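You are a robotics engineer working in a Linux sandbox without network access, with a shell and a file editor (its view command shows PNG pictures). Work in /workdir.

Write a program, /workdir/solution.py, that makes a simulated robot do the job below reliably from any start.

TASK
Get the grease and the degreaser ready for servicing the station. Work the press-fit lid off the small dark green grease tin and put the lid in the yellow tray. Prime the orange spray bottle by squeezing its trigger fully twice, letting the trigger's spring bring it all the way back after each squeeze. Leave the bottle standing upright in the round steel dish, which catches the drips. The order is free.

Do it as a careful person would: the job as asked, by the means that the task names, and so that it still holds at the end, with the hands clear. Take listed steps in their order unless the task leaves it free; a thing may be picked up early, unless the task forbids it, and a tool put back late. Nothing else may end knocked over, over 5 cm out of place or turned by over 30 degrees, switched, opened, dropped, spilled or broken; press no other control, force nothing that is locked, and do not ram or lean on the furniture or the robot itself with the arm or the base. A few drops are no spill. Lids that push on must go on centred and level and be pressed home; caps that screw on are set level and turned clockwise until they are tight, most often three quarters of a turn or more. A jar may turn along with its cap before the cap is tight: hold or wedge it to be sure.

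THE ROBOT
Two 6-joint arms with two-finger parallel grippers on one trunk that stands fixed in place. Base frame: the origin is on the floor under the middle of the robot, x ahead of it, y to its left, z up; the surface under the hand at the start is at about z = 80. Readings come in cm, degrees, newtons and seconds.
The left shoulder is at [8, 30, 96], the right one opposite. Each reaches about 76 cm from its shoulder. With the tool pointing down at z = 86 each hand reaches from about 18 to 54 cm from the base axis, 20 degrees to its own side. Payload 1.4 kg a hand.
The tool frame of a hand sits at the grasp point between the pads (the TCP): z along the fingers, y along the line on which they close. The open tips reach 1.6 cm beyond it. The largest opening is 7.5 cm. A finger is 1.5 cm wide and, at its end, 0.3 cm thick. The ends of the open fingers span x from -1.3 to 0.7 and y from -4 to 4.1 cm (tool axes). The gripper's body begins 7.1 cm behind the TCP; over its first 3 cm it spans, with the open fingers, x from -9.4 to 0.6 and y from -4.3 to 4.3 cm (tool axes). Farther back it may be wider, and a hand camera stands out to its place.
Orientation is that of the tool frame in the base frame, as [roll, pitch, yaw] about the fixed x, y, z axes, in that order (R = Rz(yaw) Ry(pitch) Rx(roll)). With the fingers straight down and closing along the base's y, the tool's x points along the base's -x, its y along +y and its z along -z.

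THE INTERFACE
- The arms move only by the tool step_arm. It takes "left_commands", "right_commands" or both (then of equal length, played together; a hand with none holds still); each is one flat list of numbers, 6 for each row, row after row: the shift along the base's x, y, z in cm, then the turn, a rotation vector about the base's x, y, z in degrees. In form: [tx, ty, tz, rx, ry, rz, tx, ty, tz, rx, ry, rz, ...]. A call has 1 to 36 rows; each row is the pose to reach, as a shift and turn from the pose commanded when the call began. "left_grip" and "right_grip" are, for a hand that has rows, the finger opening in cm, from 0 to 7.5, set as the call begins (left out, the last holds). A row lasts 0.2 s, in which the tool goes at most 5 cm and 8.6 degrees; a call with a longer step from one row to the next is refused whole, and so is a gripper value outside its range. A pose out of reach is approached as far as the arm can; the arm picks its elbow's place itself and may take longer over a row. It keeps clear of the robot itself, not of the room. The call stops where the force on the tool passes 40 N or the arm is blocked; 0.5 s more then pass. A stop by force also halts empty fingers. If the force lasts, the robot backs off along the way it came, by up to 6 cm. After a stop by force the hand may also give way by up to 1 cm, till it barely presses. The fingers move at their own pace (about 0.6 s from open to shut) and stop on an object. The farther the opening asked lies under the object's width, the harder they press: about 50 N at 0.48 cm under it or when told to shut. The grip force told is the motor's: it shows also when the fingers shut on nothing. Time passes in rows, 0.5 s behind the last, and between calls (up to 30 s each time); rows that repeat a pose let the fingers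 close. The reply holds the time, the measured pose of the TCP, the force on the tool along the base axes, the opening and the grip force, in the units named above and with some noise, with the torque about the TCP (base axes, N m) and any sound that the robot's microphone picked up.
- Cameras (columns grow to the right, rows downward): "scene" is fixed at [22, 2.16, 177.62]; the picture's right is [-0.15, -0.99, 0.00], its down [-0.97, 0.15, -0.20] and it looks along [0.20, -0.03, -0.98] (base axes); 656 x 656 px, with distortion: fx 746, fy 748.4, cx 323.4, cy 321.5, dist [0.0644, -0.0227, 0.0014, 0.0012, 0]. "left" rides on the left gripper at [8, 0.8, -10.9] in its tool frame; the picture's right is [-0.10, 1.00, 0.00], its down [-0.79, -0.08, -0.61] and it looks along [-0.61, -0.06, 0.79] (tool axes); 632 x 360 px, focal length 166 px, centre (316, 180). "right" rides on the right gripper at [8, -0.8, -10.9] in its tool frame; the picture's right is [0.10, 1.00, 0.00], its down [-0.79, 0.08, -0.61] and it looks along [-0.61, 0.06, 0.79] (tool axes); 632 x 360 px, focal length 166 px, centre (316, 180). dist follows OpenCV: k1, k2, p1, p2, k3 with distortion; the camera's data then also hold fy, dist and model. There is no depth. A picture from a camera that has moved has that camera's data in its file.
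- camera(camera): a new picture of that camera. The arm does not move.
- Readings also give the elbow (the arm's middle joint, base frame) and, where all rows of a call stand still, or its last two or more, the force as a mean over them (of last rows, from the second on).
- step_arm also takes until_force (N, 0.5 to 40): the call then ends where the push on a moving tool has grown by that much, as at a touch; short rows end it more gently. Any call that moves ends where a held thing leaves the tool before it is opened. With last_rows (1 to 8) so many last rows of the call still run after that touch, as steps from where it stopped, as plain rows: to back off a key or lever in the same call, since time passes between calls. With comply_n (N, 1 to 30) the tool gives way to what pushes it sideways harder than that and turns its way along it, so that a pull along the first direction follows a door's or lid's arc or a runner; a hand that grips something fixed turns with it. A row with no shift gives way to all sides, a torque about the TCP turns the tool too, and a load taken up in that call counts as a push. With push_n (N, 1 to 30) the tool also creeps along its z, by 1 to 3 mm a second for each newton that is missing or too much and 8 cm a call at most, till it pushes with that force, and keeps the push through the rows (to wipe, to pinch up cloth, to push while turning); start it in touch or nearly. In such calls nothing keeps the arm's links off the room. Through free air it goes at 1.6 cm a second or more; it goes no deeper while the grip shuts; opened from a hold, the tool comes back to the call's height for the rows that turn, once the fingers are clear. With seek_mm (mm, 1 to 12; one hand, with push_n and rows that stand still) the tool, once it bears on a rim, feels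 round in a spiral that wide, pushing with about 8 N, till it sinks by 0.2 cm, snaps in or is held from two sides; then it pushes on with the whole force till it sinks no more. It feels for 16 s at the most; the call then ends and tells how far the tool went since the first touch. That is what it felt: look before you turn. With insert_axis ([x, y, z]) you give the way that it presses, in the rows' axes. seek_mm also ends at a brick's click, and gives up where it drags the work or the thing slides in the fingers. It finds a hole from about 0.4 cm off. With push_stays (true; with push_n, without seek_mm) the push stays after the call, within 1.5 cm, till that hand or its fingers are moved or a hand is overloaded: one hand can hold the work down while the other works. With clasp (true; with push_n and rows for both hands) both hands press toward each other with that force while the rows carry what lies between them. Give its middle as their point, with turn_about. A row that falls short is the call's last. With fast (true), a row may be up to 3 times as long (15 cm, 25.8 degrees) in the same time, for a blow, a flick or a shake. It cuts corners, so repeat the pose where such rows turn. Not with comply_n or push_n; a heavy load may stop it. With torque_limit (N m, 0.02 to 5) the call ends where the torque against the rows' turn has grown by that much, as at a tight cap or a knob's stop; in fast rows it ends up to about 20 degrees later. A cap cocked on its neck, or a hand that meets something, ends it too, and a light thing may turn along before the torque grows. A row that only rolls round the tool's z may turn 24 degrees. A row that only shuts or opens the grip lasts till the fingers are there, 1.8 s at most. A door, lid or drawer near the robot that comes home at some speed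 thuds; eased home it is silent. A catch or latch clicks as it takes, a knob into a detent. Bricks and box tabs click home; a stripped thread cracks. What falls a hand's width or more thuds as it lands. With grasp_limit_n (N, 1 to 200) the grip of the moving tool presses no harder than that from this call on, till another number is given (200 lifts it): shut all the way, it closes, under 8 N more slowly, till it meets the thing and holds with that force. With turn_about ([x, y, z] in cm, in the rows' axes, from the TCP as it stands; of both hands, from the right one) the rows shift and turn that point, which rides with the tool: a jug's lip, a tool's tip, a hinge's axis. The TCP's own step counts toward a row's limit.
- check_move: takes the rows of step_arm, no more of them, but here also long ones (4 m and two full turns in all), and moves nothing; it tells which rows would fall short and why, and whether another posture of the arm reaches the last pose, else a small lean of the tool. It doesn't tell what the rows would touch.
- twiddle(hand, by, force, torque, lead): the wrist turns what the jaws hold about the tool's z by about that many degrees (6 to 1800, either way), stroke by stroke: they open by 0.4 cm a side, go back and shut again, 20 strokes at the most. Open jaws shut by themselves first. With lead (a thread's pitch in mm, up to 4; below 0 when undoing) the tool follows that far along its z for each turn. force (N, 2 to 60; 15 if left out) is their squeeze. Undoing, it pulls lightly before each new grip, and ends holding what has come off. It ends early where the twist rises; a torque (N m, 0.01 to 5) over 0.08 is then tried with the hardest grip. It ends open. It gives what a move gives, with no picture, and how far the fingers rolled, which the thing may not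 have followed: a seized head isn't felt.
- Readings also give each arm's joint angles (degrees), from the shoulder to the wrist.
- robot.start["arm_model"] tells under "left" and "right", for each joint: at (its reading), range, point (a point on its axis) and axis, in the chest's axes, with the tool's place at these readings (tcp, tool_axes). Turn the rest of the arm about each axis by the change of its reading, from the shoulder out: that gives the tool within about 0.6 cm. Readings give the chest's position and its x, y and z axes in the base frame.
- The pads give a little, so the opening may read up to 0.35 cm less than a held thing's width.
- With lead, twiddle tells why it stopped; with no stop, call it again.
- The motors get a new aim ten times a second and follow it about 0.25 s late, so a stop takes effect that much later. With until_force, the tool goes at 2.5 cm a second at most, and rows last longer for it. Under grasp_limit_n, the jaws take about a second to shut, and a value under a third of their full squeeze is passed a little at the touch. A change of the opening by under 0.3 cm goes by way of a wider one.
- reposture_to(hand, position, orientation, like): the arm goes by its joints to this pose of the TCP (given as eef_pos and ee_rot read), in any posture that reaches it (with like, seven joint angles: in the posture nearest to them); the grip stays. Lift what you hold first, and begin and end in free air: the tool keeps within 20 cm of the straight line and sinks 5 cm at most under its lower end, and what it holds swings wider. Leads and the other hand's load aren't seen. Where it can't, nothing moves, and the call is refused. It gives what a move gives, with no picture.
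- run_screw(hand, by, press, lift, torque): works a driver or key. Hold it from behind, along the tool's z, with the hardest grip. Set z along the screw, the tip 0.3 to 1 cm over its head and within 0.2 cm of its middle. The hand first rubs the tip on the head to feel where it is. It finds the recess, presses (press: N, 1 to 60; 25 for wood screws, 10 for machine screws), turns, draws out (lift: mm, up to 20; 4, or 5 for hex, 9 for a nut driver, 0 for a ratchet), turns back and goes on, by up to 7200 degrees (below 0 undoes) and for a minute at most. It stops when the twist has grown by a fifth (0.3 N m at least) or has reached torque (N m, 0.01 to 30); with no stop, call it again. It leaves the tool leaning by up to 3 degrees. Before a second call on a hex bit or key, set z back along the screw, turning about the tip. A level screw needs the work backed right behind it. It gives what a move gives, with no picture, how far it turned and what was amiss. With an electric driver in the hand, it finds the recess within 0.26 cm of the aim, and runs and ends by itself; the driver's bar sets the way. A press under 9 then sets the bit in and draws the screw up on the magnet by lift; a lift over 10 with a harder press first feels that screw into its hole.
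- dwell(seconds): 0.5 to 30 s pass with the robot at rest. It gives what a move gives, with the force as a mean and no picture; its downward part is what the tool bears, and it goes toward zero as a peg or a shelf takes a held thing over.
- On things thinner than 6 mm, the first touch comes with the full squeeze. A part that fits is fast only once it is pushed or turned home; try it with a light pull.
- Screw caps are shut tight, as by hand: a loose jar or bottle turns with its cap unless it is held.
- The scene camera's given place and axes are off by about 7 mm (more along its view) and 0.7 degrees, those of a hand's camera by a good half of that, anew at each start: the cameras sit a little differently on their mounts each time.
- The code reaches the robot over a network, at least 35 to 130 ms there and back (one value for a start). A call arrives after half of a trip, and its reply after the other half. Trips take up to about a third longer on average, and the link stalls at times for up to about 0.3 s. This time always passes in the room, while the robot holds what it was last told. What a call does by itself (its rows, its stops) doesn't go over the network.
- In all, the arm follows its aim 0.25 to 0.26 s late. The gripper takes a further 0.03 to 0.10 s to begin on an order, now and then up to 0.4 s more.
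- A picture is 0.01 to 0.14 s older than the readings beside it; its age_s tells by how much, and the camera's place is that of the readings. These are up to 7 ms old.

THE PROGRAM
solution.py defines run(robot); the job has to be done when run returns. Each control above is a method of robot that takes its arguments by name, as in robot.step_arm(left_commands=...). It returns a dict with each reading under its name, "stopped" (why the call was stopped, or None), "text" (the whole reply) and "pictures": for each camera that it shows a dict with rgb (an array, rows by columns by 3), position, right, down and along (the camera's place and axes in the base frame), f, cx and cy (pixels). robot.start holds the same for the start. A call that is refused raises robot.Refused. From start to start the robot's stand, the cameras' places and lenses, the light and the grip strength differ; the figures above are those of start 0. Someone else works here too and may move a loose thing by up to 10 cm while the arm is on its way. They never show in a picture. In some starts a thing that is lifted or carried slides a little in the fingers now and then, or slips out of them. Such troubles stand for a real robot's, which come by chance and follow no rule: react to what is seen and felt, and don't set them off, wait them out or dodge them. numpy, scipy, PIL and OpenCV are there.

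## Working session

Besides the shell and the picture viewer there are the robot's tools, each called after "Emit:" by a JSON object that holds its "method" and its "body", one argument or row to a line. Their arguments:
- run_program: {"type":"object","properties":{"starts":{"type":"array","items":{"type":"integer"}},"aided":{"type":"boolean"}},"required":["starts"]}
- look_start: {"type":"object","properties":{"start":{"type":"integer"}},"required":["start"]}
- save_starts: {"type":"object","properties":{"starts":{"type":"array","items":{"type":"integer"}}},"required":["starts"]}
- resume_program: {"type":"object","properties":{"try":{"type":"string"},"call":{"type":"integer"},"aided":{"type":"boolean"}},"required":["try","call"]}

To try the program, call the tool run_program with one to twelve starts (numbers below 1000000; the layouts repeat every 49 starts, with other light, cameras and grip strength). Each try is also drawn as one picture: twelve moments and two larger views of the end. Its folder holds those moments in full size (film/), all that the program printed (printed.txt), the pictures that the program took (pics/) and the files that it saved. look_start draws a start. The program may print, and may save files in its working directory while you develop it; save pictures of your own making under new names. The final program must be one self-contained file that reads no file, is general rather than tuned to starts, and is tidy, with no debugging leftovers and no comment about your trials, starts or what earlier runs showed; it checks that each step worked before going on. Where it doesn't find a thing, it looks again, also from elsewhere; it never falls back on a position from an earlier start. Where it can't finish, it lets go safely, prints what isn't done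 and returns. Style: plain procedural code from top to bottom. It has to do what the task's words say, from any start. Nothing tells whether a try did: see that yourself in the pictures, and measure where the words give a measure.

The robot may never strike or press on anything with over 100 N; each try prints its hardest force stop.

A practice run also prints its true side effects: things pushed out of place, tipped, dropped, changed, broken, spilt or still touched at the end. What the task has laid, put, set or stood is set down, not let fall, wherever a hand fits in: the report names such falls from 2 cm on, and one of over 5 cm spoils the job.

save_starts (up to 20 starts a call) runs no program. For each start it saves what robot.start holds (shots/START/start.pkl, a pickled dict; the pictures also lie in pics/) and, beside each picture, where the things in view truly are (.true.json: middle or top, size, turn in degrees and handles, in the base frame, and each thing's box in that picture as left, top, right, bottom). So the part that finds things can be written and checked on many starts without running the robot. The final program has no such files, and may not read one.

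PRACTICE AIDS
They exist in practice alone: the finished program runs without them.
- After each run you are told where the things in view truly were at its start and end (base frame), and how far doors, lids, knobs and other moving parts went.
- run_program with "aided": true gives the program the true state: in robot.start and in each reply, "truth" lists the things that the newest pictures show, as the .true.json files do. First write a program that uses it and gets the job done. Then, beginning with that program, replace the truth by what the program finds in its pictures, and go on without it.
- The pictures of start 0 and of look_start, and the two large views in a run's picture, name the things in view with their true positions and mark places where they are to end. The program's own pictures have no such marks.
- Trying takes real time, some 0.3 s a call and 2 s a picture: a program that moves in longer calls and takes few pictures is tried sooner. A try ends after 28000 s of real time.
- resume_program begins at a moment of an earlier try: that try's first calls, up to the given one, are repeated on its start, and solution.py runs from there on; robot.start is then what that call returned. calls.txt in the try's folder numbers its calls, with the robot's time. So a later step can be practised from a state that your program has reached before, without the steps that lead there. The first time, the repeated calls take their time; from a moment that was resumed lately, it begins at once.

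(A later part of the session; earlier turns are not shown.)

```bash
cd /workdir/dev; cat a_vision.py; grep -n "def put_tin_back" -A32 c_main_020.py; cat t_watch.py; cat sub.py; cat short.sh; cat t_sum.py
```

```text
"""Prime the spray bottle in the steel dish, and put the grease tin's lid in the yellow tray.

The scene camera finds things roughly. Each hand then closes in by its own camera, fitting a model of
the thing to the picture. Lengths are in cm and angles in degrees; a pose is a place and a 3 x 3 turn.
"""
import cv2
import numpy as np
from scipy.optimize import least_squares
from scipy.spatial.transform import Rotation

BENCH = 80.0
UP = np.array([0.0, 0.0, 1.0])


# Shapes

def turn(vector):
    return Rotation.from_rotvec(np.asarray(vector, float), degrees=True).as_matrix()


def ring(z, radius, other=None, squareness=2.0):
    angle = np.linspace(0, 2 * np.pi, 32, endpoint=False)
    c, s = np.cos(angle), np.sin(angle)
    size = (np.abs(c) ** squareness + np.abs(s) ** squareness) ** (-1 / squareness)
    return np.c_[radius * c * size, (other or radius) * s * size, np.full(32, z)]


def solid(*rings):
    return np.vstack([ring(*sizes) for sizes in rings])


def slab(profile, half_width):
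    return np.array([[x, y, z] for x, z in profile for y in (-half_width, half_width)], float)


def grid(half, step):
    axes = [np.arange(-int(size / step), int(size / step) + 1) * step for size in half]
    return np.stack(np.meshgrid(*axes, indexing="ij"), -1).reshape(-1, len(half))


# Each model is a list of convex parts, with its origin under its middle. The bottle sprays along its x.
BOTTLE = [solid((0.1, 3.8, 2.25, 2.55), (0.6, 4.11, 2.6, 2.55), (7.8, 4.11, 2.6, 2.55),
                (8.65, 3.88, 2.35, 2.55), (14.0, 1.31)),
          solid((13.8, 1.31), (16.6, 1.31)),
          solid((16.4, 1.6), (18.25, 1.6)),
          solid((18.0, 0.95), (20.0, 0.95)),
          slab([(4.4, 20.77), (5.75, 20.77), (5.75, 22.16), (4.4, 22.16)], 0.75),
          slab([(3.2, 20.3), (3.9, 20.3), (4.65, 17.45), (3.95, 17.45)], 0.55),
          slab([(4.65, 17.45), (3.95, 17.45), (3.73, 15.55), (4.33, 15.55)], 0.55)]
WHITE_HEAD = [slab([(-1.5, 19.8), (1.3, 19.8), (4.4, 20.5), (4.4, 22.5), (-1.5, 22.5)], 1.2),
              slab([(-1.5, 19.8), (-1.5, 22.5), (-2.8, 22), (-3.9, 19.2), (-3.2, 18.9)], 1.2)]
LID_SEAT = 4.3
LID = [solid((0, 2.35), (0.9, 2.35))]
OPEN_TIN = [solid((0, 2.25), (5, 2.25))]
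TIN = OPEN_TIN + [LID[0] + LID_SEAT * UP]
TRAY = [slab([(-5.6, 0), (5.6, 0), (5.6, 1.2), (-5.6, 1.2)], 5.6)]
GREASE = [solid((4.3, 2.05), (4.5, 2.05))]
TRAY_FLOOR, DISH_FLOOR, DISH_RIM = 0.35, 1.4, 4.2


# Pictures

def project(cam, points):
    rel = np.asarray(points, float) - cam["position"]
    depth = np.maximum(rel @ cam["along"], 0.5)
    x, y = rel @ cam["right"] / depth, rel @ cam["down"] / depth
    if "dist" in cam:
        k1, k2, p1, p2, k3 = cam["dist"]
        r2 = np.minimum(x * x + y * y, 1.0)
        gain = 1 + r2 * (k1 + r2 * (k2 + r2 * k3))
        x, y = (x * gain + 2 * p1 * x * y + p2 * (r2 + 2 * x * x),
                y * gain + 2 * p2 * x * y + p1 * (r2 + 2 * y * y))
    return np.stack([x * cam["f"] + cam["cx"] - 0.5, y * cam.get("fy", cam["f"]) + cam["cy"] - 0.5], -1)


def on_level(cam, pixel, z):
    """The point at height z that a pixel shows."""
    point = np.array([45.0, 0.0, z])
    for _ in range(8):
        at = project(cam, point + np.array([[0, 0, 0], [1, 0, 0], [0, 1, 0]]))
        point[:2] += np.clip(np.linalg.lstsq((at[1:] - at[0]).T, pixel - at[0], rcond=None)[0], -25, 25)
    return point


def sample(image, pixels):
    return cv2.remap(image, pixels[..., 0].astype("f4"), pixels[..., 1].astype("f4"), cv2.INTER_LINEAR)


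def blur(image, sigma):
    return cv2.GaussianBlur(image.astype("f4"), (0, 0), sigma)


def colour_mask(cam, name):
    rgb = blur(cam["rgb"], 0.7)
    grey = rgb[::4, ::4].reshape(-1, 3)
    grey = grey[(grey.min(1) > 0.7 * grey.max(1)) & (grey.max(1) < 245) & (grey.max(1) > 40)]
    rgb /= np.median(grey / grey.mean(1, keepdims=True), axis=0)
    hue, saturation, value = cv2.split(cv2.cvtColor(rgb / 255, cv2.COLOR_RGB2HSV))
    if name == "orange":
        return (hue > 10) & (hue < (44 if "dist" in cam else 41)) & (saturation > 0.4) & (value > 0.2)
    if name == "tan":
        return (hue > 30) & (hue < 62) & (saturation > 0.1) & (saturation < 0.5) & (value > 0.35)
    if name == "yellow":
        return (hue > 41) & (hue < 65) & (saturation > 0.4) & (value > 0.2)
    return (hue > 80) & (hue < 165) & (saturation * value > 0.018) & (saturation > 0.06)


def fine_detail(cam):
    """The picture's lightness without soft shadows."""
    grey = np.log(cam["rgb"].mean(2) + 20)
    return blur(grey - blur(grey, 3), 0.6)


def edge_field(image):
    """The direction across the edges as the cosine and sine of twice its angle, faded where they are weak."""
    gx, gy = cv2.Sobel(image, -1, 1, 0) / 8, cv2.Sobel(image, -1, 0, 1) / 8
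    xx, yy, xy = (blur(product, 0.8) for product in (gx * gx, gy * gy, gx * gy))
    return np.dstack([xx - yy, 2 * xy]) / (xx + yy + 0.02 ** 2)[..., None]


def mask_edges(cam, mask, pixels, normals, reach):
    """Distance along each normal to the nearest place where the mask ends (NaN where it does not)."""
    steps = np.arange(-reach - 2, reach + 2.01, 0.5)
    inside = sample(mask.astype("f4"), pixels[:, None] + steps[:, None] * normals[:, None]) > 0.5
    ends = inside[:, 3:-5] & inside[:, 1:-7] & ~inside[:, 4:-4] & ~inside[:, 7:-1]
    middles = steps[3:-5] + 0.25
    fine = middles[np.argmin(np.where(ends, np.abs(middles), 99), 1), None] + np.arange(-2.25, 2.3, 0.5)
    colours = sample(cam["rgb"].astype("f4"), pixels[:, None] + fine[..., None] * normals[:, None])
    change = np.linalg.norm(np.diff(colours, axis=1), axis=2) ** 2 + 1e-6
    return np.where(ends.any(1), (change * (fine[:, 1:] - 0.25)).sum(1) / change.sum(1), np.nan)


def dark_edges(light, pixels, normals, reach):
    """Distance along each normal to a sharp edge nearby, by preference from dark to light (NaN if none)."""
    steps = np.arange(-reach - 1, reach + 1.01, 0.5)
    track, beside = pixels[:, None] + steps[:, None] * normals[:, None], normals[:, None, ::-1] * [1, -1]
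    colours = sum(sample(light, track + offset * beside) for offset in (-1.5, 0, 1.5)) / 3
    rise = colours[:, 2:] - colours[:, :-2]
    change = np.linalg.norm(rise, axis=2) * np.where(rise.sum(2) > 0, 1, 0.3)
    before, at, after, steps = change[:, :-2], change[:, 1:-1], change[:, 2:], steps[2:-2]
    worth = ((at >= before) & (at > after) & (at > 0.05)) * np.sqrt(at) * np.exp(-(steps / reach) ** 2)
    best = np.arange(len(pixels)), worth.argmax(1)
    fine = 0.25 * (after - before)[best] / np.maximum((2 * at - before - after)[best], 1e-6)
    return np.where(worth[best] > 0, steps[best[1]] + fine, np.nan)


def hull_of(cam, points):
    return cv2.convexHull(project(cam, points).astype("f4"))[:, 0]


def depth_inside(hull, pixels):
    """How far each pixel lies inside a convex outline (below zero outside)."""
    edge = np.roll(hull, -1, 0) - hull
    inward = np.c_[-edge[:, 1], edge[:, 0]] / (np.linalg.norm(edge, axis=1, keepdims=True) + 1e-9)
    return ((pixels[:, None] - hull) * inward).sum(2).min(1)


def outline(cam, parts, place, rot, covers=()):
    """Model points on the outline of the parts that no cover hides, their pixels and outward normals."""
    hulls = [hull_of(cam, part @ rot.T + place) for part in parts]
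    covers = [hull_of(cam, cover) for cover in covers]
    height, width = cam["rgb"].shape[:2]
    found = []
    for k, part in enumerate(parts):
        pixels = project(cam, part @ rot.T + place)
        order = cv2.convexHull(pixels.astype("f4"), returnPoints=False)[:, 0]
        after = np.roll(order, -1)
        edge = pixels[after] - pixels[order]
        length = np.linalg.norm(edge, axis=1) + 1e-9
        way = np.r_[0, np.cumsum(length)]
        marks = np.linspace(0, way[-1], int(np.clip(way[-1] / 2, 8, 2000)), endpoint=False)
        side = np.searchsorted(way, marks, "right") - 1
        share = ((marks - way[side]) / length[side])[:, None]
        points = part[order[side]] * (1 - share) + part[after[side]] * share
        normals = np.c_[edge[side, 1], -edge[side, 0]] / length[side, None]
        rows = np.c_[points, project(cam, points @ rot.T + place), normals]
        rows = rows[(rows[:, 3:5] > 3).all(1) & (rows[:, 3:5] < [width - 4, height - 4]).all(1)]
        rows = rows[::1 + len(rows) // 130]
        for hull in hulls[:k] + hulls[k + 1:]:
            rows = rows[depth_inside(hull, rows[:, 3:5] + 0.7 * rows[:, 5:]) < 0]
        for hull in covers:
            rows = rows[depth_inside(hull, rows[:, 3:5]) < -2]
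        found.append(rows)
    found = np.vstack(found)
    return found[:, :3], found[:, 3:5], found[:, 5:]


def can_outline(cam, parts, place, rot, covers):
    """The outline of a cylinder, and the near rim of the end that is in view."""
    points, pixels, normals = outline(cam, parts, place, rot, covers)
    eye = (cam["position"] - place) @ rot[:, 2]
    hull = hull_of(cam, np.vstack(parts) @ rot.T + place)
    for end, outward in ((parts[0][:32], -1), (parts[-1][-32:], 1)):
        if outward * (eye - end[0, 2]) > 0:
            rim, at, out = outline(cam, [end], place, rot, covers)
            near = depth_inside(hull, at) > 1.5
            points, pixels, normals = np.r_[points, rim[near]], np.r_[pixels, at[near]], np.r_[normals, -out[near]]
    return points, pixels, normals


def spread_along(cam, trace, place, rot):
    """Points spread along a traced outline in the base frame, their normals, and the pixels to a cm there."""
    points, _, normals = trace(place, rot)
    if len(points) == 0:
        points, normals = np.zeros((1, 3)), np.zeros((1, 2))
    pick = np.linspace(0, len(points) - 1, 90).astype(int)
    points = points[pick] @ rot.T + place
    return points, normals[pick], cam["f"] / max((points.mean(0) - cam["position"]) @ cam["along"], 5)


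def search(cam, mask, trace, place, rot, half, step, margin=0.5):
    """Try a grid of shifts; gives the score and the place where the outline best parts mask from background."""
    points, normals, scale = spread_along(cam, trace, place, rot)
    out = margin * normals @ np.array([cam["right"], cam["down"]])
    soft, shifts = blur(mask, 0.35 * step * scale), grid(half, step)[:, None]
    drop = sample(soft, project(cam, points - out + shifts)) - sample(soft, project(cam, points + out + shifts))
    return drop.mean(1).max(), place + shifts[drop.mean(1).argmax(), 0]


def fit_outline(cam, trace, measure, place, rot, middle, lean, reaches, first_turn):
    """Shift a model and turn it about its middle till it lies on the edges; gives the share that fits and its pose."""
    def moved(change):
        turned = turn(change[3:]) @ rot
        return place + change[:3] + middle * (rot - turned)[:, 2], turned

    def misfit(change, points, normals, edges, soft):
        at, turned = moved(change)
        gaps = ((project(cam, points @ turned.T + at) - edges) * normals).sum(1)
        return np.r_[soft * np.sign(gaps) * np.sqrt(np.log1p((gaps / soft) ** 2)),
                     change[:3] / 2, 1.5 * change[3:] / lean]

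    change = np.r_[0, 0, 0, first_turn].astype(float)
    for reach in reaches:
        points, pixels, normals = trace(*moved(change))
        offsets = measure(pixels, normals, reach) if len(points) else np.zeros(0)
        hit = np.isfinite(offsets)
        if hit.sum() < 12:
            return 0.0, place, rot
        edges = pixels + normals * offsets[:, None]
        result = least_squares(misfit, change, x_scale=[1, 1, 1, 5, 5, 5], max_nfev=15,
                               args=(points[hit], normals[hit], edges[hit], reach / 4))
        change = result.x
    return np.exp(-(result.fun[:-6] / 0.7) ** 2).sum() / len(hit), *moved(change)


def fit_coloured(cam, colour, parts, place, rot, half, covers, own=(), yaws=(0,)):
    """Fit a model to a patch of colour near its expected pose; own parts of another colour hide it."""
    mask = colour_mask(cam, colour)

    def trace(at, turned):
        return outline(cam, parts, at, turned, covers + [part @ turned.T + at for part in own])

    def measure(pixels, normals, reach):
        return mask_edges(cam, mask, pixels, normals, reach)

    _, place = search(cam, mask, trace, place, rot, half, 0.5)
    middle, fits = np.vstack(parts)[:, 2].mean(), []
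    for yaw in yaws:
        fit = 0.0, place, rot @ turn(yaw * UP)
        for _ in range(3):
            fit = fit_outline(cam, trace, measure, *fit[1:], middle, 5, (12, 8, 5, 3, 2), np.zeros(3))
        fits.append(fit)
    return max(fits, key=lambda fit: fit[0])


def fit_can(cam, parts, place, rot, half, lean, covers, own=()):
    """Fit the tin or its lid by edges, because the glossy faces lose their colour when seen at a slant."""
    light = np.log(blur(cam["rgb"], 0.6) + 20)
    likeness = 0.5 * colour_mask(cam, "green") - light[..., 1] / 0.7
    field = edge_field(fine_detail(cam))

    def trace(at, turned):
        return can_outline(cam, parts, at, turned, covers + [part @ turned.T + at for part in own])

    def measure(pixels, normals, reach):
        return dark_edges(light, pixels, normals, reach)

    def likely_places(near, size, step, count):
        points, normals, scale = spread_along(cam, trace, near, rot)
        shifts = grid([size] * 3, step)
        at, out = project(cam, points + shifts[:, None]), 0.6 * step * scale * normals
        doubled = np.c_[normals[:, 0] ** 2 - normals[:, 1] ** 2, 2 * normals.prod(1)]
        soft = blur(likeness, 0.3 * step * scale)
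        score = ((sample(blur(field, 0.3 * step * scale), at) * doubled).sum(2)
                 + 0.5 * np.clip(sample(soft, at - out) - sample(soft, at + out), -0.3, 1)).mean(1)
        for _ in range(count):
            yield near + shifts[score.argmax()]
            score[np.abs(at - at[score.argmax()]).mean((1, 2)) < 0.4 * scale] = -9

    fits = [fit_outline(cam, trace, measure, fine, rot, parts[0][:, 2].mean(), lean, (5, 3, 2, 2), way * cam["right"])
            for rough in likely_places(place, half, 0.5, 3) for fine in likely_places(rough, 0.75, 0.25, 1)
            for way in (0, -1.4 * lean, 1.4 * lean)]
    return max(fits, key=lambda fit: fit[0])


def best_match(cam, mask, parts, place, yaws, half, own=(), lowest=0):
    """The (score, place, yaw) at which the outline of an upright model, above its lowest part, fits a mask best."""
    def trace(at, turned):
        points, pixels, normals = outline(cam, parts, at, turned, [part @ turned.T + at for part in own])
        high = points[:, 2] >= lowest
        found = [(points[high], pixels[high], normals[high])]
        if own:
            points, pixels, normals = outline(cam, own, at, turned)
            across = np.max([depth_inside(hull_of(cam, part @ turned.T + at), pixels + 2 * normals)
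                             for part in parts], axis=0) > 2
            found.append((points[across], pixels[across], -normals[across]))
        return [np.vstack(arrays) for arrays in zip(*found)]

    for step, margin in ((0.5, 0.5), (0.2, 0.3 if own else 0.5)):
        matches = [search(cam, mask, trace, place, turn(yaw * UP), (half, half, 0), step, margin) + (yaw,)
                   for yaw in yaws]
        score, place, yaw = max(matches, key=lambda match: match[0])
        half, yaws = 0.8, yaw + np.arange(-10, 11, 2) if len(yaws) > 1 else yaws
    return score, place, yaw


def find_coloured(cam, colour, parts, yaws=(0,), own=(), lowest=0, floor=0):
    """All patches of a colour that look like the model standing on the bench or a floor above it, as (score, place, yaw)."""
    mask = cv2.morphologyEx(colour_mask(cam, colour).astype("u1"), cv2.MORPH_CLOSE, np.ones((5, 5), "u1"))
    finds = []
    _, _, stats, middles = cv2.connectedComponentsWithStats(mask)
    for area, middle in zip(stats[1:, 4], middles[1:]):
        place = on_level(cam, middle, BENCH + floor + parts[0][:, 2].mean() + lowest / 2)
        place[2] = BENCH + floor
        size = cv2.contourArea(hull_of(cam, parts[0] + place))
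        if 0.3 * size < area < 2.5 * size and 25 < place[0] < 75 and abs(place[1]) < 48:
            finds.append(best_match(cam, mask, parts, place, yaws, 4, own, lowest))
    return finds


def find_dish(cam, near, within):
    """The place whose rim and floor circles run best along the picture's edges, as (score, place, yaw)."""
    x, y = np.meshgrid(20 + np.arange(256) / 4, -56 + np.arange(448) / 4, indexing="ij")
    down, across = np.mgrid[-34:35, -34:35] / 4
    radius, angle = np.hypot(down, across), 2 * np.arctan2(down, across)
    fine, value, score = fine_detail(cam), blur(cam["rgb"], 0.7).max(2), 0
    hand_or_bottle = (value < 0.5 * np.percentile(value, 75)) | colour_mask(cam, "orange")
    clear = cv2.erode((~hand_or_bottle).astype("f4"), np.ones((7, 7), "u1"))
    for height, size in ((DISH_RIM, 7.4), (0.2, 6.2)):
        pixels = project(cam, np.dstack([x, y, np.full_like(x, BENCH + height)]))
        field = edge_field(sample(fine, pixels)) * sample(clear, pixels)[..., None]
        band = np.exp(-((radius - size) / 0.2) ** 2)
        for part, wave in zip(cv2.split(field), (np.cos(angle), np.sin(angle))):
            score += cv2.filter2D(part, -1, band * wave / band.sum()) / 2
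    score *= np.hypot(x - near[0], y - near[1]) < within
    best = np.unravel_index(score.argmax(), score.shape)
    return score[best], np.array([x[best], y[best], BENCH]), 0.0
363:def put_tin_back(robot):
364-    """Pass the tin to the left hand, which alone can get down to the bench with it, and stand it where it was."""
365-    if "left" not in cargo:
366-        check_hold(robot, "right")
367-        take_can(robot, "left", cargo["right"], *tin_for_left(), by_the_top(), 6.5, needed=False)
368-    if "right" in cargo:
369-        release(robot, "right", 5.2, 7.5)
370-        withdraw(robot, "right", 9)
371-        park(robot, "right")
372-    home, rot = known["tin"]
373-    carry(robot, "left", home + 2.5 * UP, rot)
374-    settle(robot, "left", *pose_for("left", home - 0.1 * UP, rot), within=0.3, pace=0.5)
375-    show('left','tin down'); look(robot,'left'); print(truth('grease tin')) #DBG
376-    release(robot, "left", 5.4, 7)
377-    withdraw(robot, "left", 8)
378-    park(robot, "left")
379-
380-
381-def open_tin(robot):
382-    if known["opened"] or find(look(robot, "scene"), "open tin"):
383-        return True
384-    known["tray"] = survey(robot, "tray")
385-    dish, _ = survey(robot, "dish")
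386-    home = pick_up(robot, "tin", survey(robot, "tin")[0], TOP_GRIP)
387-    carry(robot, "left", *meeting_pose(home[0], dish))
388-    move(robot, "right", [30, -14, 98], facing(45, 70))
389-    take_can(robot, "right", "tin", *carried("left"), BY_THE_BODY, 7.5)
390-    place, rot = pose("right")
391-    pull_lid_off(robot)
392-    move(robot, "right", place - 7 * rot[:, 2], rot, pace=1.5)
393-    lay_lid_down(robot)
394-    move(robot, "right", place, rot, pace=1.5)
395-    put_tin_back(robot)
from ut import *; import glob,re,json
src=open('a_vision.py').read(); exec(src)
exec(src[src.index('def find_dish'):].replace('def find_dish','def dish_scores').replace('    score *= np.hypot','    return x,y,score\n    score *= np.hypot'))
R=[]
for d in sorted(glob.glob('/workdir/runs/024_*')+glob.glob('/workdir/runs/037_*')+glob.glob('/workdir/runs/020_*')):
    L=pickle.load(open(d+'/log.pkl','rb'))
    sc=[l for l in L if l[0]=='scene']
    c0=dict(sc[0][1],rgb=sc[0][3]); s0,home,_=find_dish(c0,(45,0),99); row=[s0]
    for l in sc:
        r=l[2]
        if 3<r['right_gripper_width']<3.6 and np.linalg.norm(np.array(r['right_eef_pos'])[:2]-home[:2])<5:
            x,y,s=dish_scores(dict(l[1],rgb=l[3]),0,0); dist=np.hypot(x-home[0],y-home[1])
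            row+=[s[dist<1].max(),(s*((dist>2.5)&(dist<13))).max()]; break
    x,y,s=dish_scores(dict(sc[-1][1],rgb=sc[-1][3]),0,0); dist=np.hypot(x-home[0],y-home[1]); row+=[s[dist<1].max(),s[dist>2.5].max()]
    R.append(row)
print(np.array(R).T)
out=[]
for k in range(40):
    s=pickle.load(open(f'/workdir/shots/{k}/start.pkl','rb')); cam=s['pictures']['scene']; sc,p,_=find_dish(cam,(45,0),99)
    t=[(48,-21),(53,-26),(48,-26),(58,-21),(53,-16),(53,-21)][k%6]; out.append((sc,np.linalg.norm(p[:2]-t)))
print(np.array(out).T)
def sub(path,pairs):
    s=open(path).read()
    for a,b in pairs:
        if type(a) is tuple:
            i=s.index(a[0]); j=s.index(a[1],i) if a[1] else len(s); s=s[:i]+b+s[j:]
        else:
            assert s.count(a)==1,(path,s.count(a),a)
            s=s.replace(a,b)
    open(path,'w').write(s)
# short.sh run : compact view of dbg.txt
sed -E 's/ \[\[[^]]*\], -0.0\]$//; s/stopped in row.*the commanded pose.*/STOP/; s/ q \[/ q[/; s/  +/ /g' /workdir/runs/$1*/dbg.txt | grep -v "^mv" | cut -c1-${2:-190}
from ut import *; import sys,glob,re
def tr(r,n):
    for x in r.get('truth') or []:
        if x['name']==n: return x
for d in sorted(glob.glob(f'/workdir/runs/{sys.argv[1]}_*'),key=lambda s:int(s.split('start')[1])):
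    T=open(d+'/dbg.txt').read().split('\n'); out=[]
    L=pickle.load(open(d+'/log.pkl','rb'))
    trig=[tr(l[2],'degreaser bottle trigger') for l in L if l[0]=='right']
    seq=[round(t['now']) for t in trig if t and 'now' in t]; seq=[a for a,b in zip(seq,[None]+seq) if a!=b]
    sq=[re.search(r' w ([0-9.]+)',t).group(1)+('c' if 'click' in t else '') for t in T if t.startswith('squeeze')]
    gr=[t.split()[1]+re.search(r' w ([0-9.]+)',t).group(1) for t in T if t.startswith('grip')]
    gaps=[t.split()[1] for t in T if t.startswith('   gap')]
    tin=[tr(l[2],'grease tin') for l in L if l[0]=='right' and tr(l[2],'grease tin') and tr(l[2],'grease tin').get('tilt',0)>15]
    zs=[t['centre'][2]-80-2.5*np.cos(np.radians(t['tilt']))-2.25*np.sin(np.radians(t['tilt'])) for t in tin]
    lens=min([l[1]['position'][2]-80 for l in L if l[0]=='right'])
    up=[T[i+1] for i,t in enumerate(T) if t.startswith('upright')]; ld=[T[i+1] for i,t in enumerate(T) if t.startswith('lid down')]
    low=min([float(t.split('| ')[1].split()[0]) for t in T if t.startswith('see')])
    print(d.split('/')[-1],'trig',seq,*sq,'|',*gr,'| pull',len(gaps),'| gap %.1f..%.1f lean %d..%d'%(min(zs),max(zs),min(t['tilt'] for t in tin),max(t['tilt'] for t in tin)) if tin else '','lens %.1f'%lens,'| up',*[u.split(']')[0].split(',')[-1]+u.split(',')[-1][:-1] for u in up],'| lid',*[u.split(']')[0].split(',')[-1]+u.split(',')[-1][:-1] for u in ld],'| low %.2f'%low,'reach',sum('out of reach' in t for t in T))
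```

```bash
cd /workdir/dev; sed -i 's/^print(np.array(R).T)/print(np.array([r for r in R if len(r)==5]).T)/' t_watch.py; python3 t_watch.py; sed -n 363,402p c_main_020.py; grep -n "def meeting_pose" -A14 c_main_020.py; cat kin.py | head -60
```

```text
[[0.47 0.69 0.34 0.44 0.65 0.77 0.71 0.46 0.81 0.7  0.73 0.54 0.51 0.52 0.46 0.48 0.71 0.68 0.51 0.78 0.46]
 [0.22 0.37 0.34 0.4  0.4  0.29 0.33 0.34 0.37 0.31 0.34 0.48 0.34 0.3  0.35 0.15 0.28 0.29 0.32 0.23 0.32]
 [0.18 0.23 0.22 0.26 0.2  0.21 0.17 0.19 0.16 0.15 0.16 0.25 0.19 0.15 0.2  0.14 0.16 0.19 0.19 0.19 0.19]
 [0.35 0.44 0.35 0.43 0.44 0.56 0.48 0.36 0.56 0.57 0.5  0.46 0.44 0.33 0.4  0.4  0.54 0.57 0.45 0.24 0.4 ]
 [0.21 0.26 0.19 0.27 0.23 0.3  0.25 0.26 0.3  0.28 0.25 0.25 0.25 0.21 0.26 0.25 0.3  0.34 0.25 0.27 0.26]]
[[ 0.75  0.6   0.19  0.72  0.32  0.73  0.59  0.46  0.36  0.46  0.53  0.34  0.66  0.22  0.27  0.75  0.57  0.55  0.56  0.57  0.34  0.52  0.48  0.58  0.41  0.55  0.49  0.73  0.71  0.67  0.35  0.78
   0.59  0.66  0.55  0.57  0.63  0.75  0.59  0.58]
 [ 2.25  1.03 18.54  1.03  1.82  2.06  2.    1.03  1.95  1.03  0.79  1.25  1.27  1.27  1.27  1.77  0.71  0.5   1.68  0.35  1.12  1.77  0.9   1.6   0.56  2.15  2.46  1.25  1.03  1.58  6.5  10.15
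  12.21  4.53  9.2   3.91  5.51  8.16 11.3   5.34]]
def put_tin_back(robot):
    """Pass the tin to the left hand, which alone can get down to the bench with it, and stand it where it was."""
    if "left" not in cargo:
        check_hold(robot, "right")
        take_can(robot, "left", cargo["right"], *tin_for_left(), by_the_top(), 6.5, needed=False)
    if "right" in cargo:
        release(robot, "right", 5.2, 7.5)
        withdraw(robot, "right", 9)
        park(robot, "right")
    home, rot = known["tin"]
    carry(robot, "left", home + 2.5 * UP, rot)
    settle(robot, "left", *pose_for("left", home - 0.1 * UP, rot), within=0.3, pace=0.5)
    show('left','tin down'); look(robot,'left'); print(truth('grease tin')) #DBG
    release(robot, "left", 5.4, 7)
    withdraw(robot, "left", 8)
    park(robot, "left")


def open_tin(robot):
    if known["opened"] or find(look(robot, "scene"), "open tin"):
        return True
    known["tray"] = survey(robot, "tray")
    dish, _ = survey(robot, "dish")
    home = pick_up(robot, "tin", survey(robot, "tin")[0], TOP_GRIP)
    carry(robot, "left", *meeting_pose(home[0], dish))
    move(robot, "right", [30, -14, 98], facing(45, 70))
    take_can(robot, "right", "tin", *carried("left"), BY_THE_BODY, 7.5)
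    place, rot = pose("right")
    pull_lid_off(robot)
    move(robot, "right", place - 7 * rot[:, 2], rot, pace=1.5)
    lay_lid_down(robot)
    move(robot, "right", place, rot, pace=1.5)
    put_tin_back(robot)
    return False


def put_lid_in_tray(robot):
    known["open tin"], _ = survey(robot, "open tin")
    known["tray"] = survey(robot, "tray")
    spot, _ = survey(robot, "lid")
300:def meeting_pose(home, dish):
301-    """A pose near the tin's home that both arms reach, leaning so that the right camera clears the bench."""
302-    def cost(place):
303-        excess = [distance("left", place) - 52, distance("right", place) - 64, 27 - (place - dish)[1]]
304-        return np.linalg.norm(place - home) + 5 * np.maximum(excess, 0).sum()
305-
306-    place = min(home + grid((14, 14, 0), 1), key=cost)
307-    rot = turn((bearing("right", place) + 8) * UP) @ turn([0, 30, 0]) @ turn(-90 * UP) @ turn([0, -14, 0])
308-    return place + 6.8 * UP, rot
309-
310-
311-def tin_for_left():
312-    """The pose of the tin in the right hand, as the left arm's readings would have it."""
313-    place, rot = carried("right")
314-    return place + known["arm offset"][0], known["arm offset"][1] @ rot
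import numpy as np, pickle
from scipy.spatial.transform import Rotation as Rot
from scipy.optimize import least_squares
S=pickle.load(open('/workdir/shots/0/start.pkl','rb'))
M=S['arm_model']; CH=np.array([0,0,96.])
IDX=[0,1,3,4,5,6]
def fk(side,q,links=False):
    m=M[side]; R=np.eye(3); t=np.zeros(3); pts=[]
    for k,i in enumerate(IDX):
        a=np.array(m['axis'][i]); p=np.array(m['point'][i])
        pts.append(R@p+t+CH)
        r=Rot.from_rotvec(a/np.linalg.norm(a)*np.radians(q[k]-m['at'][i])).as_matrix()
        t=t+R@(p-r@p); R=R@r
    P=R@np.array(m['tcp'])+t+CH; T=R@np.array(m['tool_axes']).T
    return (P,T,pts) if links else (P,T)
def ik(side,P,T,q0=None):
    m=M[side]; lo=np.array([m['range'][i][0] for i in IDX]); hi=np.array([m['range'][i][1] for i in IDX])
    def res(q):
        p,t=fk(side,q); return np.r_[p-P,Rot.from_matrix(t@T.T).as_rotvec()*20]
    best=None
    for s in ([q0] if q0 is not None else [[0,26,92,30,90,0],[0,26,92,30,90,90],[0,26,92,30,90,-90]]):
        r=least_squares(res,np.clip(s,lo+1,hi-1),bounds=(lo,hi),max_nfev=40)
        if best is None or r.cost<best.cost: best=r
        if best.cost<1e-4: break
    return best.x,np.sqrt(2*best.cost)
def ori(az,tilt):
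    return Rot.from_euler('z',az,degrees=True).as_matrix()@Rot.from_euler('y',-tilt,degrees=True).as_matrix()@np.diag([-1,1,-1.])
if __name__=='__main__':
    np.set_printoptions(precision=1,suppress=True)
    for side in M:
        m=M[side]; T=np.array(m['tool_axes']).T
        for i in IDX: print(side,i,T.T@(np.array(m['point'][i])-m['tcp']))
    for P in [(45.2,-4,97.5),(55.2,-4,97.5),(50,1,97.5),(45,-9,97.5),(48,-26,98.5),(58,-21,98.5),(38,-26,98.5),(35,-9,97.5)]:
        for tilt in (90,75,60):
            print(P,tilt,*ik('right',np.array(P),ori(0,tilt)))
```

```bash
cd /workdir/dev; ls /workdir/runs | grep -E '^(020|024|037)'; sh short.sh 037_start23 170 | head -70
```

```text
020_start11
020_start12
020_start13
020_start14
020_start16
020_start17
020_start3
020_start9
024_start11
024_start15
024_start18
024_start19
024_start20
024_start22
024_start4
024_start9
037_start11
037_start18
037_start21
037_start22
037_start23
037_start9
calib left [-0.73 -0.17 0.65] 0.93
calib right [ 0.23 -0.23 -0.25] 0.95
find#0 dish 0.80 [ 54. -22. 80.] 0.0 [[53.0, -21.0, 82.1], -90.0, 0]
find#1 bottle 0.44 [51.02 23.58 80. ] -4 0.95 [50.84 -5.66 80. ] 90 [[50.2, -4.2, 91.2], -90.0, 0]
find#2 bottle 0.44 [51.01 23.57 80. ] -4 0.95 [50.67 -5.64 80. ] 88 [[50.2, -4.2, 91.2], -90.0, 0]
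see#3 t 12.0 r bottle [50.55 -5.39 78.69] [1.59 0.76] 91 | 0.87 d 1.3 tip [-0.4 10.33 15.87] w 4.23 [[50.2, -4.2, 91.2], -90.0, 0]
see#4 t 21.5 r bottle [50.62 -5.3 78.92] [2.21 0.52] 96 | 0.84 d 0.3 tip [ 0.32 3.11 15.08] w 4.23 [[50.2, -4.2, 91.2], -90.0, 0]
see#5 t 24.2 r bottle [50.66 -5.11 78.87] [1.97 0.25] 91 | 0.77 d 0.2 tip [-0.2 1.38 15.32] w 4.23 [[50.2, -4.2, 91.2], -90.0, 0]
see#6 t 28.6 r bottle [50.52 -4.97 78.87] [1.77 0.34] 91 | 0.77 d 0.2 tip [ 0.12 1.13 15.25] w 4.23 [[50.2, -4.2, 91.2], -90.0, 0]
see#7 t 32.1 r bottle [50.59 -5.24 78.93] [2.45 0.4 ] 91 | 0.75 d 0.3 tip [ 0.48 0.33 15.15] w 4.23 [[50.2, -4.2, 91.2], -90.0, 0]
see#8 t 37.6 r bottle [50.51 -5.22 79.02] [3.12 0.63] 94 | 0.70 d 0.1 tip [ 0.18 0.18 15.23] w 4.23 [[50.2, -4.2, 91.2], -90.0, 0]
see#9 t 43.6 r bottle [50.62 -5.24 78.98] [3.15 0.31] 93 | 0.68 d 0.1 tip [ 0.32 -0.99 15.59] w 4.23 [[50.4, -4.2, 91.3], -88.0, 1]
grip r t 48.1 p [50.85, -5.0, 94.54] F [0.7, 0.5, 0.7] w 3.23 35.9 q[39, 26, 129, -63, 123, 1] 
see#10 t 48.1 r bottle [50.55 -5.24 79.02] [3.23 0.98] 95 | 0.76 d 0.3 tip [ 0.05 -1.02 15.55] w 3.23 [[50.3, -4.1, 91.3], -88.0, 1]
see#11 t 54.2 r bottle [49.71 -5.95 83.77] [4.44 3.54] 91 | 0.78 d 0.1 tip [ 0.05 -1.03 15.56] w 3.23 [[49.9, -4.3, 95.7], -92.0, 4]
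see#12 t 57.7 r bottle [48.09 -7.33 85.12] [10.37 8.69] 98 | 0.61 d 3.3 tip [-0.02 -1.05 16.61] w 3.45 [[49.4, -4.7, 96.7], -85.0, 11]
see#13 t 61.4 r bottle [51.4 -5.15 86.87] [-0.23 0.79] 86 | 0.55 d 0.1 tip [ 0.08 -1.12 16.6 ] w 3.45 [[50.6, -4.3, 99.0], -93.0, 3]
see#14 t 64.7 r bottle [50.27 -4.56 85.48] [ 3.53 -0.07] 97 | 0.57 d 0.2 tip [-0.03 -0.99 16.6 ] w 3.45 [[50.0, -3.6, 97.6], -88.0, 0]
watch 0.81 0.81 [ 54. -22. 80.] [[53.0, -21.0, 82.1], -90.0, 0]
see#16 t 70.8 r bottle [ 54.12 -21.2 85.53] [ 3. -2.39] 91 | 0.54 d 0.1 tip [-0.01 -1.1 16.63] w 3.44 [[53.8, -20.8, 97.8], -93.0, 2]
watch 0.28 0.38 [ 56.25 -25.25 80. ] [[53.0, -21.0, 82.1], -90.0, 0]
note r t 76.3 p [54.35, -21.77, 97.42] F [2.4, 2.2, -6.5] w 3.44 32.9 q[16, 23, 140, -80, 110, 6] ['right hand out of reach, approached as far as the arm can: row 10 (row
see#18 t 76.3 r bottle [ 54.14 -21.72 81.07] [ 2.61 -0.62] 93 | 0.57 d 0.0 tip [-0.04 -1.03 16.61] w 3.44 [[53.8, -21.0, 93.4], -92.0, 1]
see#19 t 81.1 r bottle [ 52.32 -23.05 80.86] [9.55 3.13] 101 | 0.54 d 2.3 tip [ 0.12 -0.8 17.33] w 4.32 [[53.1, -21.6, 92.8], -82.0, 6]
see#20 t 84.5 r bottle [ 52.54 -23.44 80.65] [8.22 2.95] 100 | 0.53 d 0.5 tip [ 0.07 -0.97 17.41] w 4.32 [[53.1, -22.0, 92.8], -82.0, 6]
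see#21 t 88.0 r bottle [ 52.57 -23.48 80.78] [9.04 1.32] 101 | 0.55 d 0.1 tip [ 0.11 -0.75 17.26] w 4.32 [[53.2, -22.3, 92.8], -82.0, 5]
see#22 t 91.5 r bottle [ 52.74 -23.51 80.56] [8.09 0.05] 103 | 0.59 d 0.3 tip [-0.01 -0.86 17.27] w 4.32 [[53.4, -22.5, 92.8], -83.0, 4]
note r t 96.7 p [53.81, -23.82, 97.27] F [3.0, 2.6, -8.1] w 4.32 0.0 q[12, 21, 143, -81, 104, 8] ['right hand out of reach, approached as far as the arm can: row 1 (row 1
note r t 97.5 p [53.2, -23.73, 97.21] F [2.8, -0.6, -5.1] w 4.32 0.0 q[12, 20, 144, -82, 104, 8] ['right hand out of reach, approached as far as the arm can: row 1 (row 1
note r t 98.3 p [52.35, -23.84, 97.49] F [3.1, 0.3, -8.0] w 4.33 0.0 q[12, 18, 146, -81, 105, 8] ['right hand out of reach, approached as far as the arm can: row 1 (row 1
note r t 99.1 p [52.02, -24.1, 97.66] F [3.7, -0.1, -4.3] w 4.33 0.1 q[12, 18, 147, -82, 106, 7] ['right hand out of reach, approached as far as the arm can: row 1 (row 1
note r t 99.9 p [51.07, -24.15, 97.69] F [5.6, 0.1, -9.3] w 4.33 0.0 q[13, 16, 149, -82, 106, 7] ['right hand out of reach, approached as far as the arm can: row 1 (row 1
note r t 101.6 p [38.4, -26.04, 102.94] F [2.6, 1.0, -2.5] w 4.32 0.2 q[16, -21, 175, -78, 109, 6] ['right hand out of reach, approached as far as the arm can: row 5 (row
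find#23 dish 0.56 [ 52.5 -23.5 80. ] 0.0 [[51.2, -22.0, 83.9], -84.0, 31]
find#24 bottle 0.44 [51.02 23.58 80. ] -4 0.52 [ 45.29 -23.66 80. ] 141 [[45.2, -28.7, 84.0], -23.0, 102]
find#25 bottle 0.44 [51.02 23.58 80. ] -4 0.52 [ 45.29 -23.67 80. ] 141 [[45.2, -28.7, 84.0], -23.0, 102]
find#26 bottle 0.12 [ 45.32 -16.6 80. ] 265 [[45.2, -28.7, 84.0], -23.0, 102]
find#27 bottle 0.37 [ 39.84 -25.85 80. ] 345 [[45.2, -28.7, 84.0], -23.0, 102]
Starting a step anew: the bottle was not found
 l t 126.9 p [30.99, 33.99, 99.12] F [2.7, 0.1, 2.1] w 7.52 0.0 q[-10, -17, 118, 55, 86, -9] 
 r t 126.9 p [32.84, -34.05, 100.11] F [1.8, 2.2, 4.4] w 4.32 0.0 q[-20, -58, 164, -5, 71, -4] 
('degreaser bottle', [[45.2, -28.7, 84.0], -23.0, 102]) ('grease tin', [[53.2, 9.0, 82.5], -90.0, 0]) ('grease tin lid', [[53.2, 9.0, 84.8], -90.0, 0])
find#29 dish 0.56 [ 52.5 -23.5 80. ] 0.0 [[51.2, -22.0, 83.9], -84.0, 31]
find#30 bottle 0.44 [51.13 23.54 80. ] -8 0.53 [ 45.29 -23.67 80. ] 141 [[45.2, -28.7, 84.0], -23.0, 102]
find#31 bottle 0.44 [51.02 23.58 80. ] -4 0.53 [ 45.29 -23.67 80. ] 141 [[45.2, -28.7, 84.0], -23.0, 102]
find#32 bottle 0.14 [ 44.54 -15.47 80. ] -2 [[45.2, -28.7, 84.0], -23.0, 102]
find#33 bottle 0.35 [ 39.87 -25.95 80. ] 345 [[45.2, -28.7, 84.0], -23.0, 102]
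Starting a step anew: the bottle was not found
 l t 150.1 p [31.25, 33.88, 99.05] F [3.3, 0.4, 1.4] w 7.52 0.0 q[-10, -17, 117, 55, 87, -8] 
 r t 150.1 p [32.89, -34.21, 100.27] F [0.4, 1.4, 2.8] w 4.32 0.1 q[-21, -58, 164, -5, 69, -5] 
('degreaser bottle', [[45.2, -28.7, 84.0], -23.0, 102]) ('grease tin', [[53.2, 9.0, 82.5], -90.0, 0]) ('grease tin lid', [[53.2, 9.0, 84.8], -90.0, 0])
find#35 dish 0.55 [ 52.5 -23.5 80. ] 0.0 [[51.2, -22.0, 83.9], -84.0, 31]
find#36 bottle 0.44 [51.04 23.57 80. ] -4 0.52 [ 45.29 -23.66 80. ] 141 [[45.2, -28.7, 84.0], -23.0, 102]
find#37 bottle 0.44 [51.01 23.58 80. ] -4 0.53 [ 45.29 -23.68 80. ] 141 [[45.2, -28.7, 84.0], -23.0, 102]
find#38 bottle 0.13 [ 44.4 -15.65 80. ] 251 [[45.2, -28.7, 84.0], -23.0, 102]
find#39 bottle 0.36 [ 39.65 -25.92 80. ] 345 [[45.2, -28.7, 84.0], -23.0, 102]
Starting a step anew: the bottle was not found
 l t 172.7 p [31.11, 33.95, 99.16] F [2.8, 0.3, 1.0] w 7.52 0.0 q[-10, -17, 117, 55, 86, -8] 
 r t 172.7 p [32.86, -34.19, 100.22] F [2.3, 2.7, 3.6] w 4.32 0.0 q[-20, -58, 164, -5, 69, -5] 
('degreaser bottle', [[45.2, -28.7, 84.0], -23.0, 102]) ('grease tin', [[53.2, 9.0, 82.5], -90.0, 0]) ('grease tin lid', [[53.2, 9.0, 84.8], -90.0, 0])
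find#41 dish 0.55 [ 52.5 -23.5 80. ] 0.0 [[51.2, -22.0, 83.9], -84.0, 31]
find#42 bottle 0.44 [51.02 23.57 80. ] -4 0.53 [ 45.29 -23.67 80. ] 141 [[45.2, -28.7, 84.0], -23.0, 102]
find#43 bottle 0.44 [51.02 23.58 80. ] -4 0.52 [ 45.29 -23.67 80. ] 141 [[45.2, -28.7, 84.0], -23.0, 102]
find#44 bottle 0.15 [ 44.65 -13.76 80. ] 308 [[45.2, -28.7, 84.0], -23.0, 102]
find#45 bottle 0.36 [ 39.66 -25.94 80. ] 345 [[45.2, -28.7, 84.0], -23.0, 102]
Starting a step anew: the bottle was not found
 l t 190.4 p [31.07, 33.73, 99.07] F [1.6, -0.3, 1.1] w 7.52 0.1 q[-9, -17, 117, 55, 86, -8] 
 r t 190.4 p [32.68, -34.24, 100.19] F [0.9, 0.0, 3.0] w 4.32 0.2 q[-20, -59, 164, -4, 70, -4] 
('degreaser bottle', [[45.2, -28.7, 84.0], -23.0, 102]) ('grease tin', [[53.2, 9.0, 82.5], -90.0, 0]) ('grease tin lid', [[53.2, 9.0, 84.8], -90.0, 0])
find#47 dish 0.56 [ 52.5 -23.5 80. ] 0.0 [[51.2, -22.0, 83.9], -84.0, 31]
```

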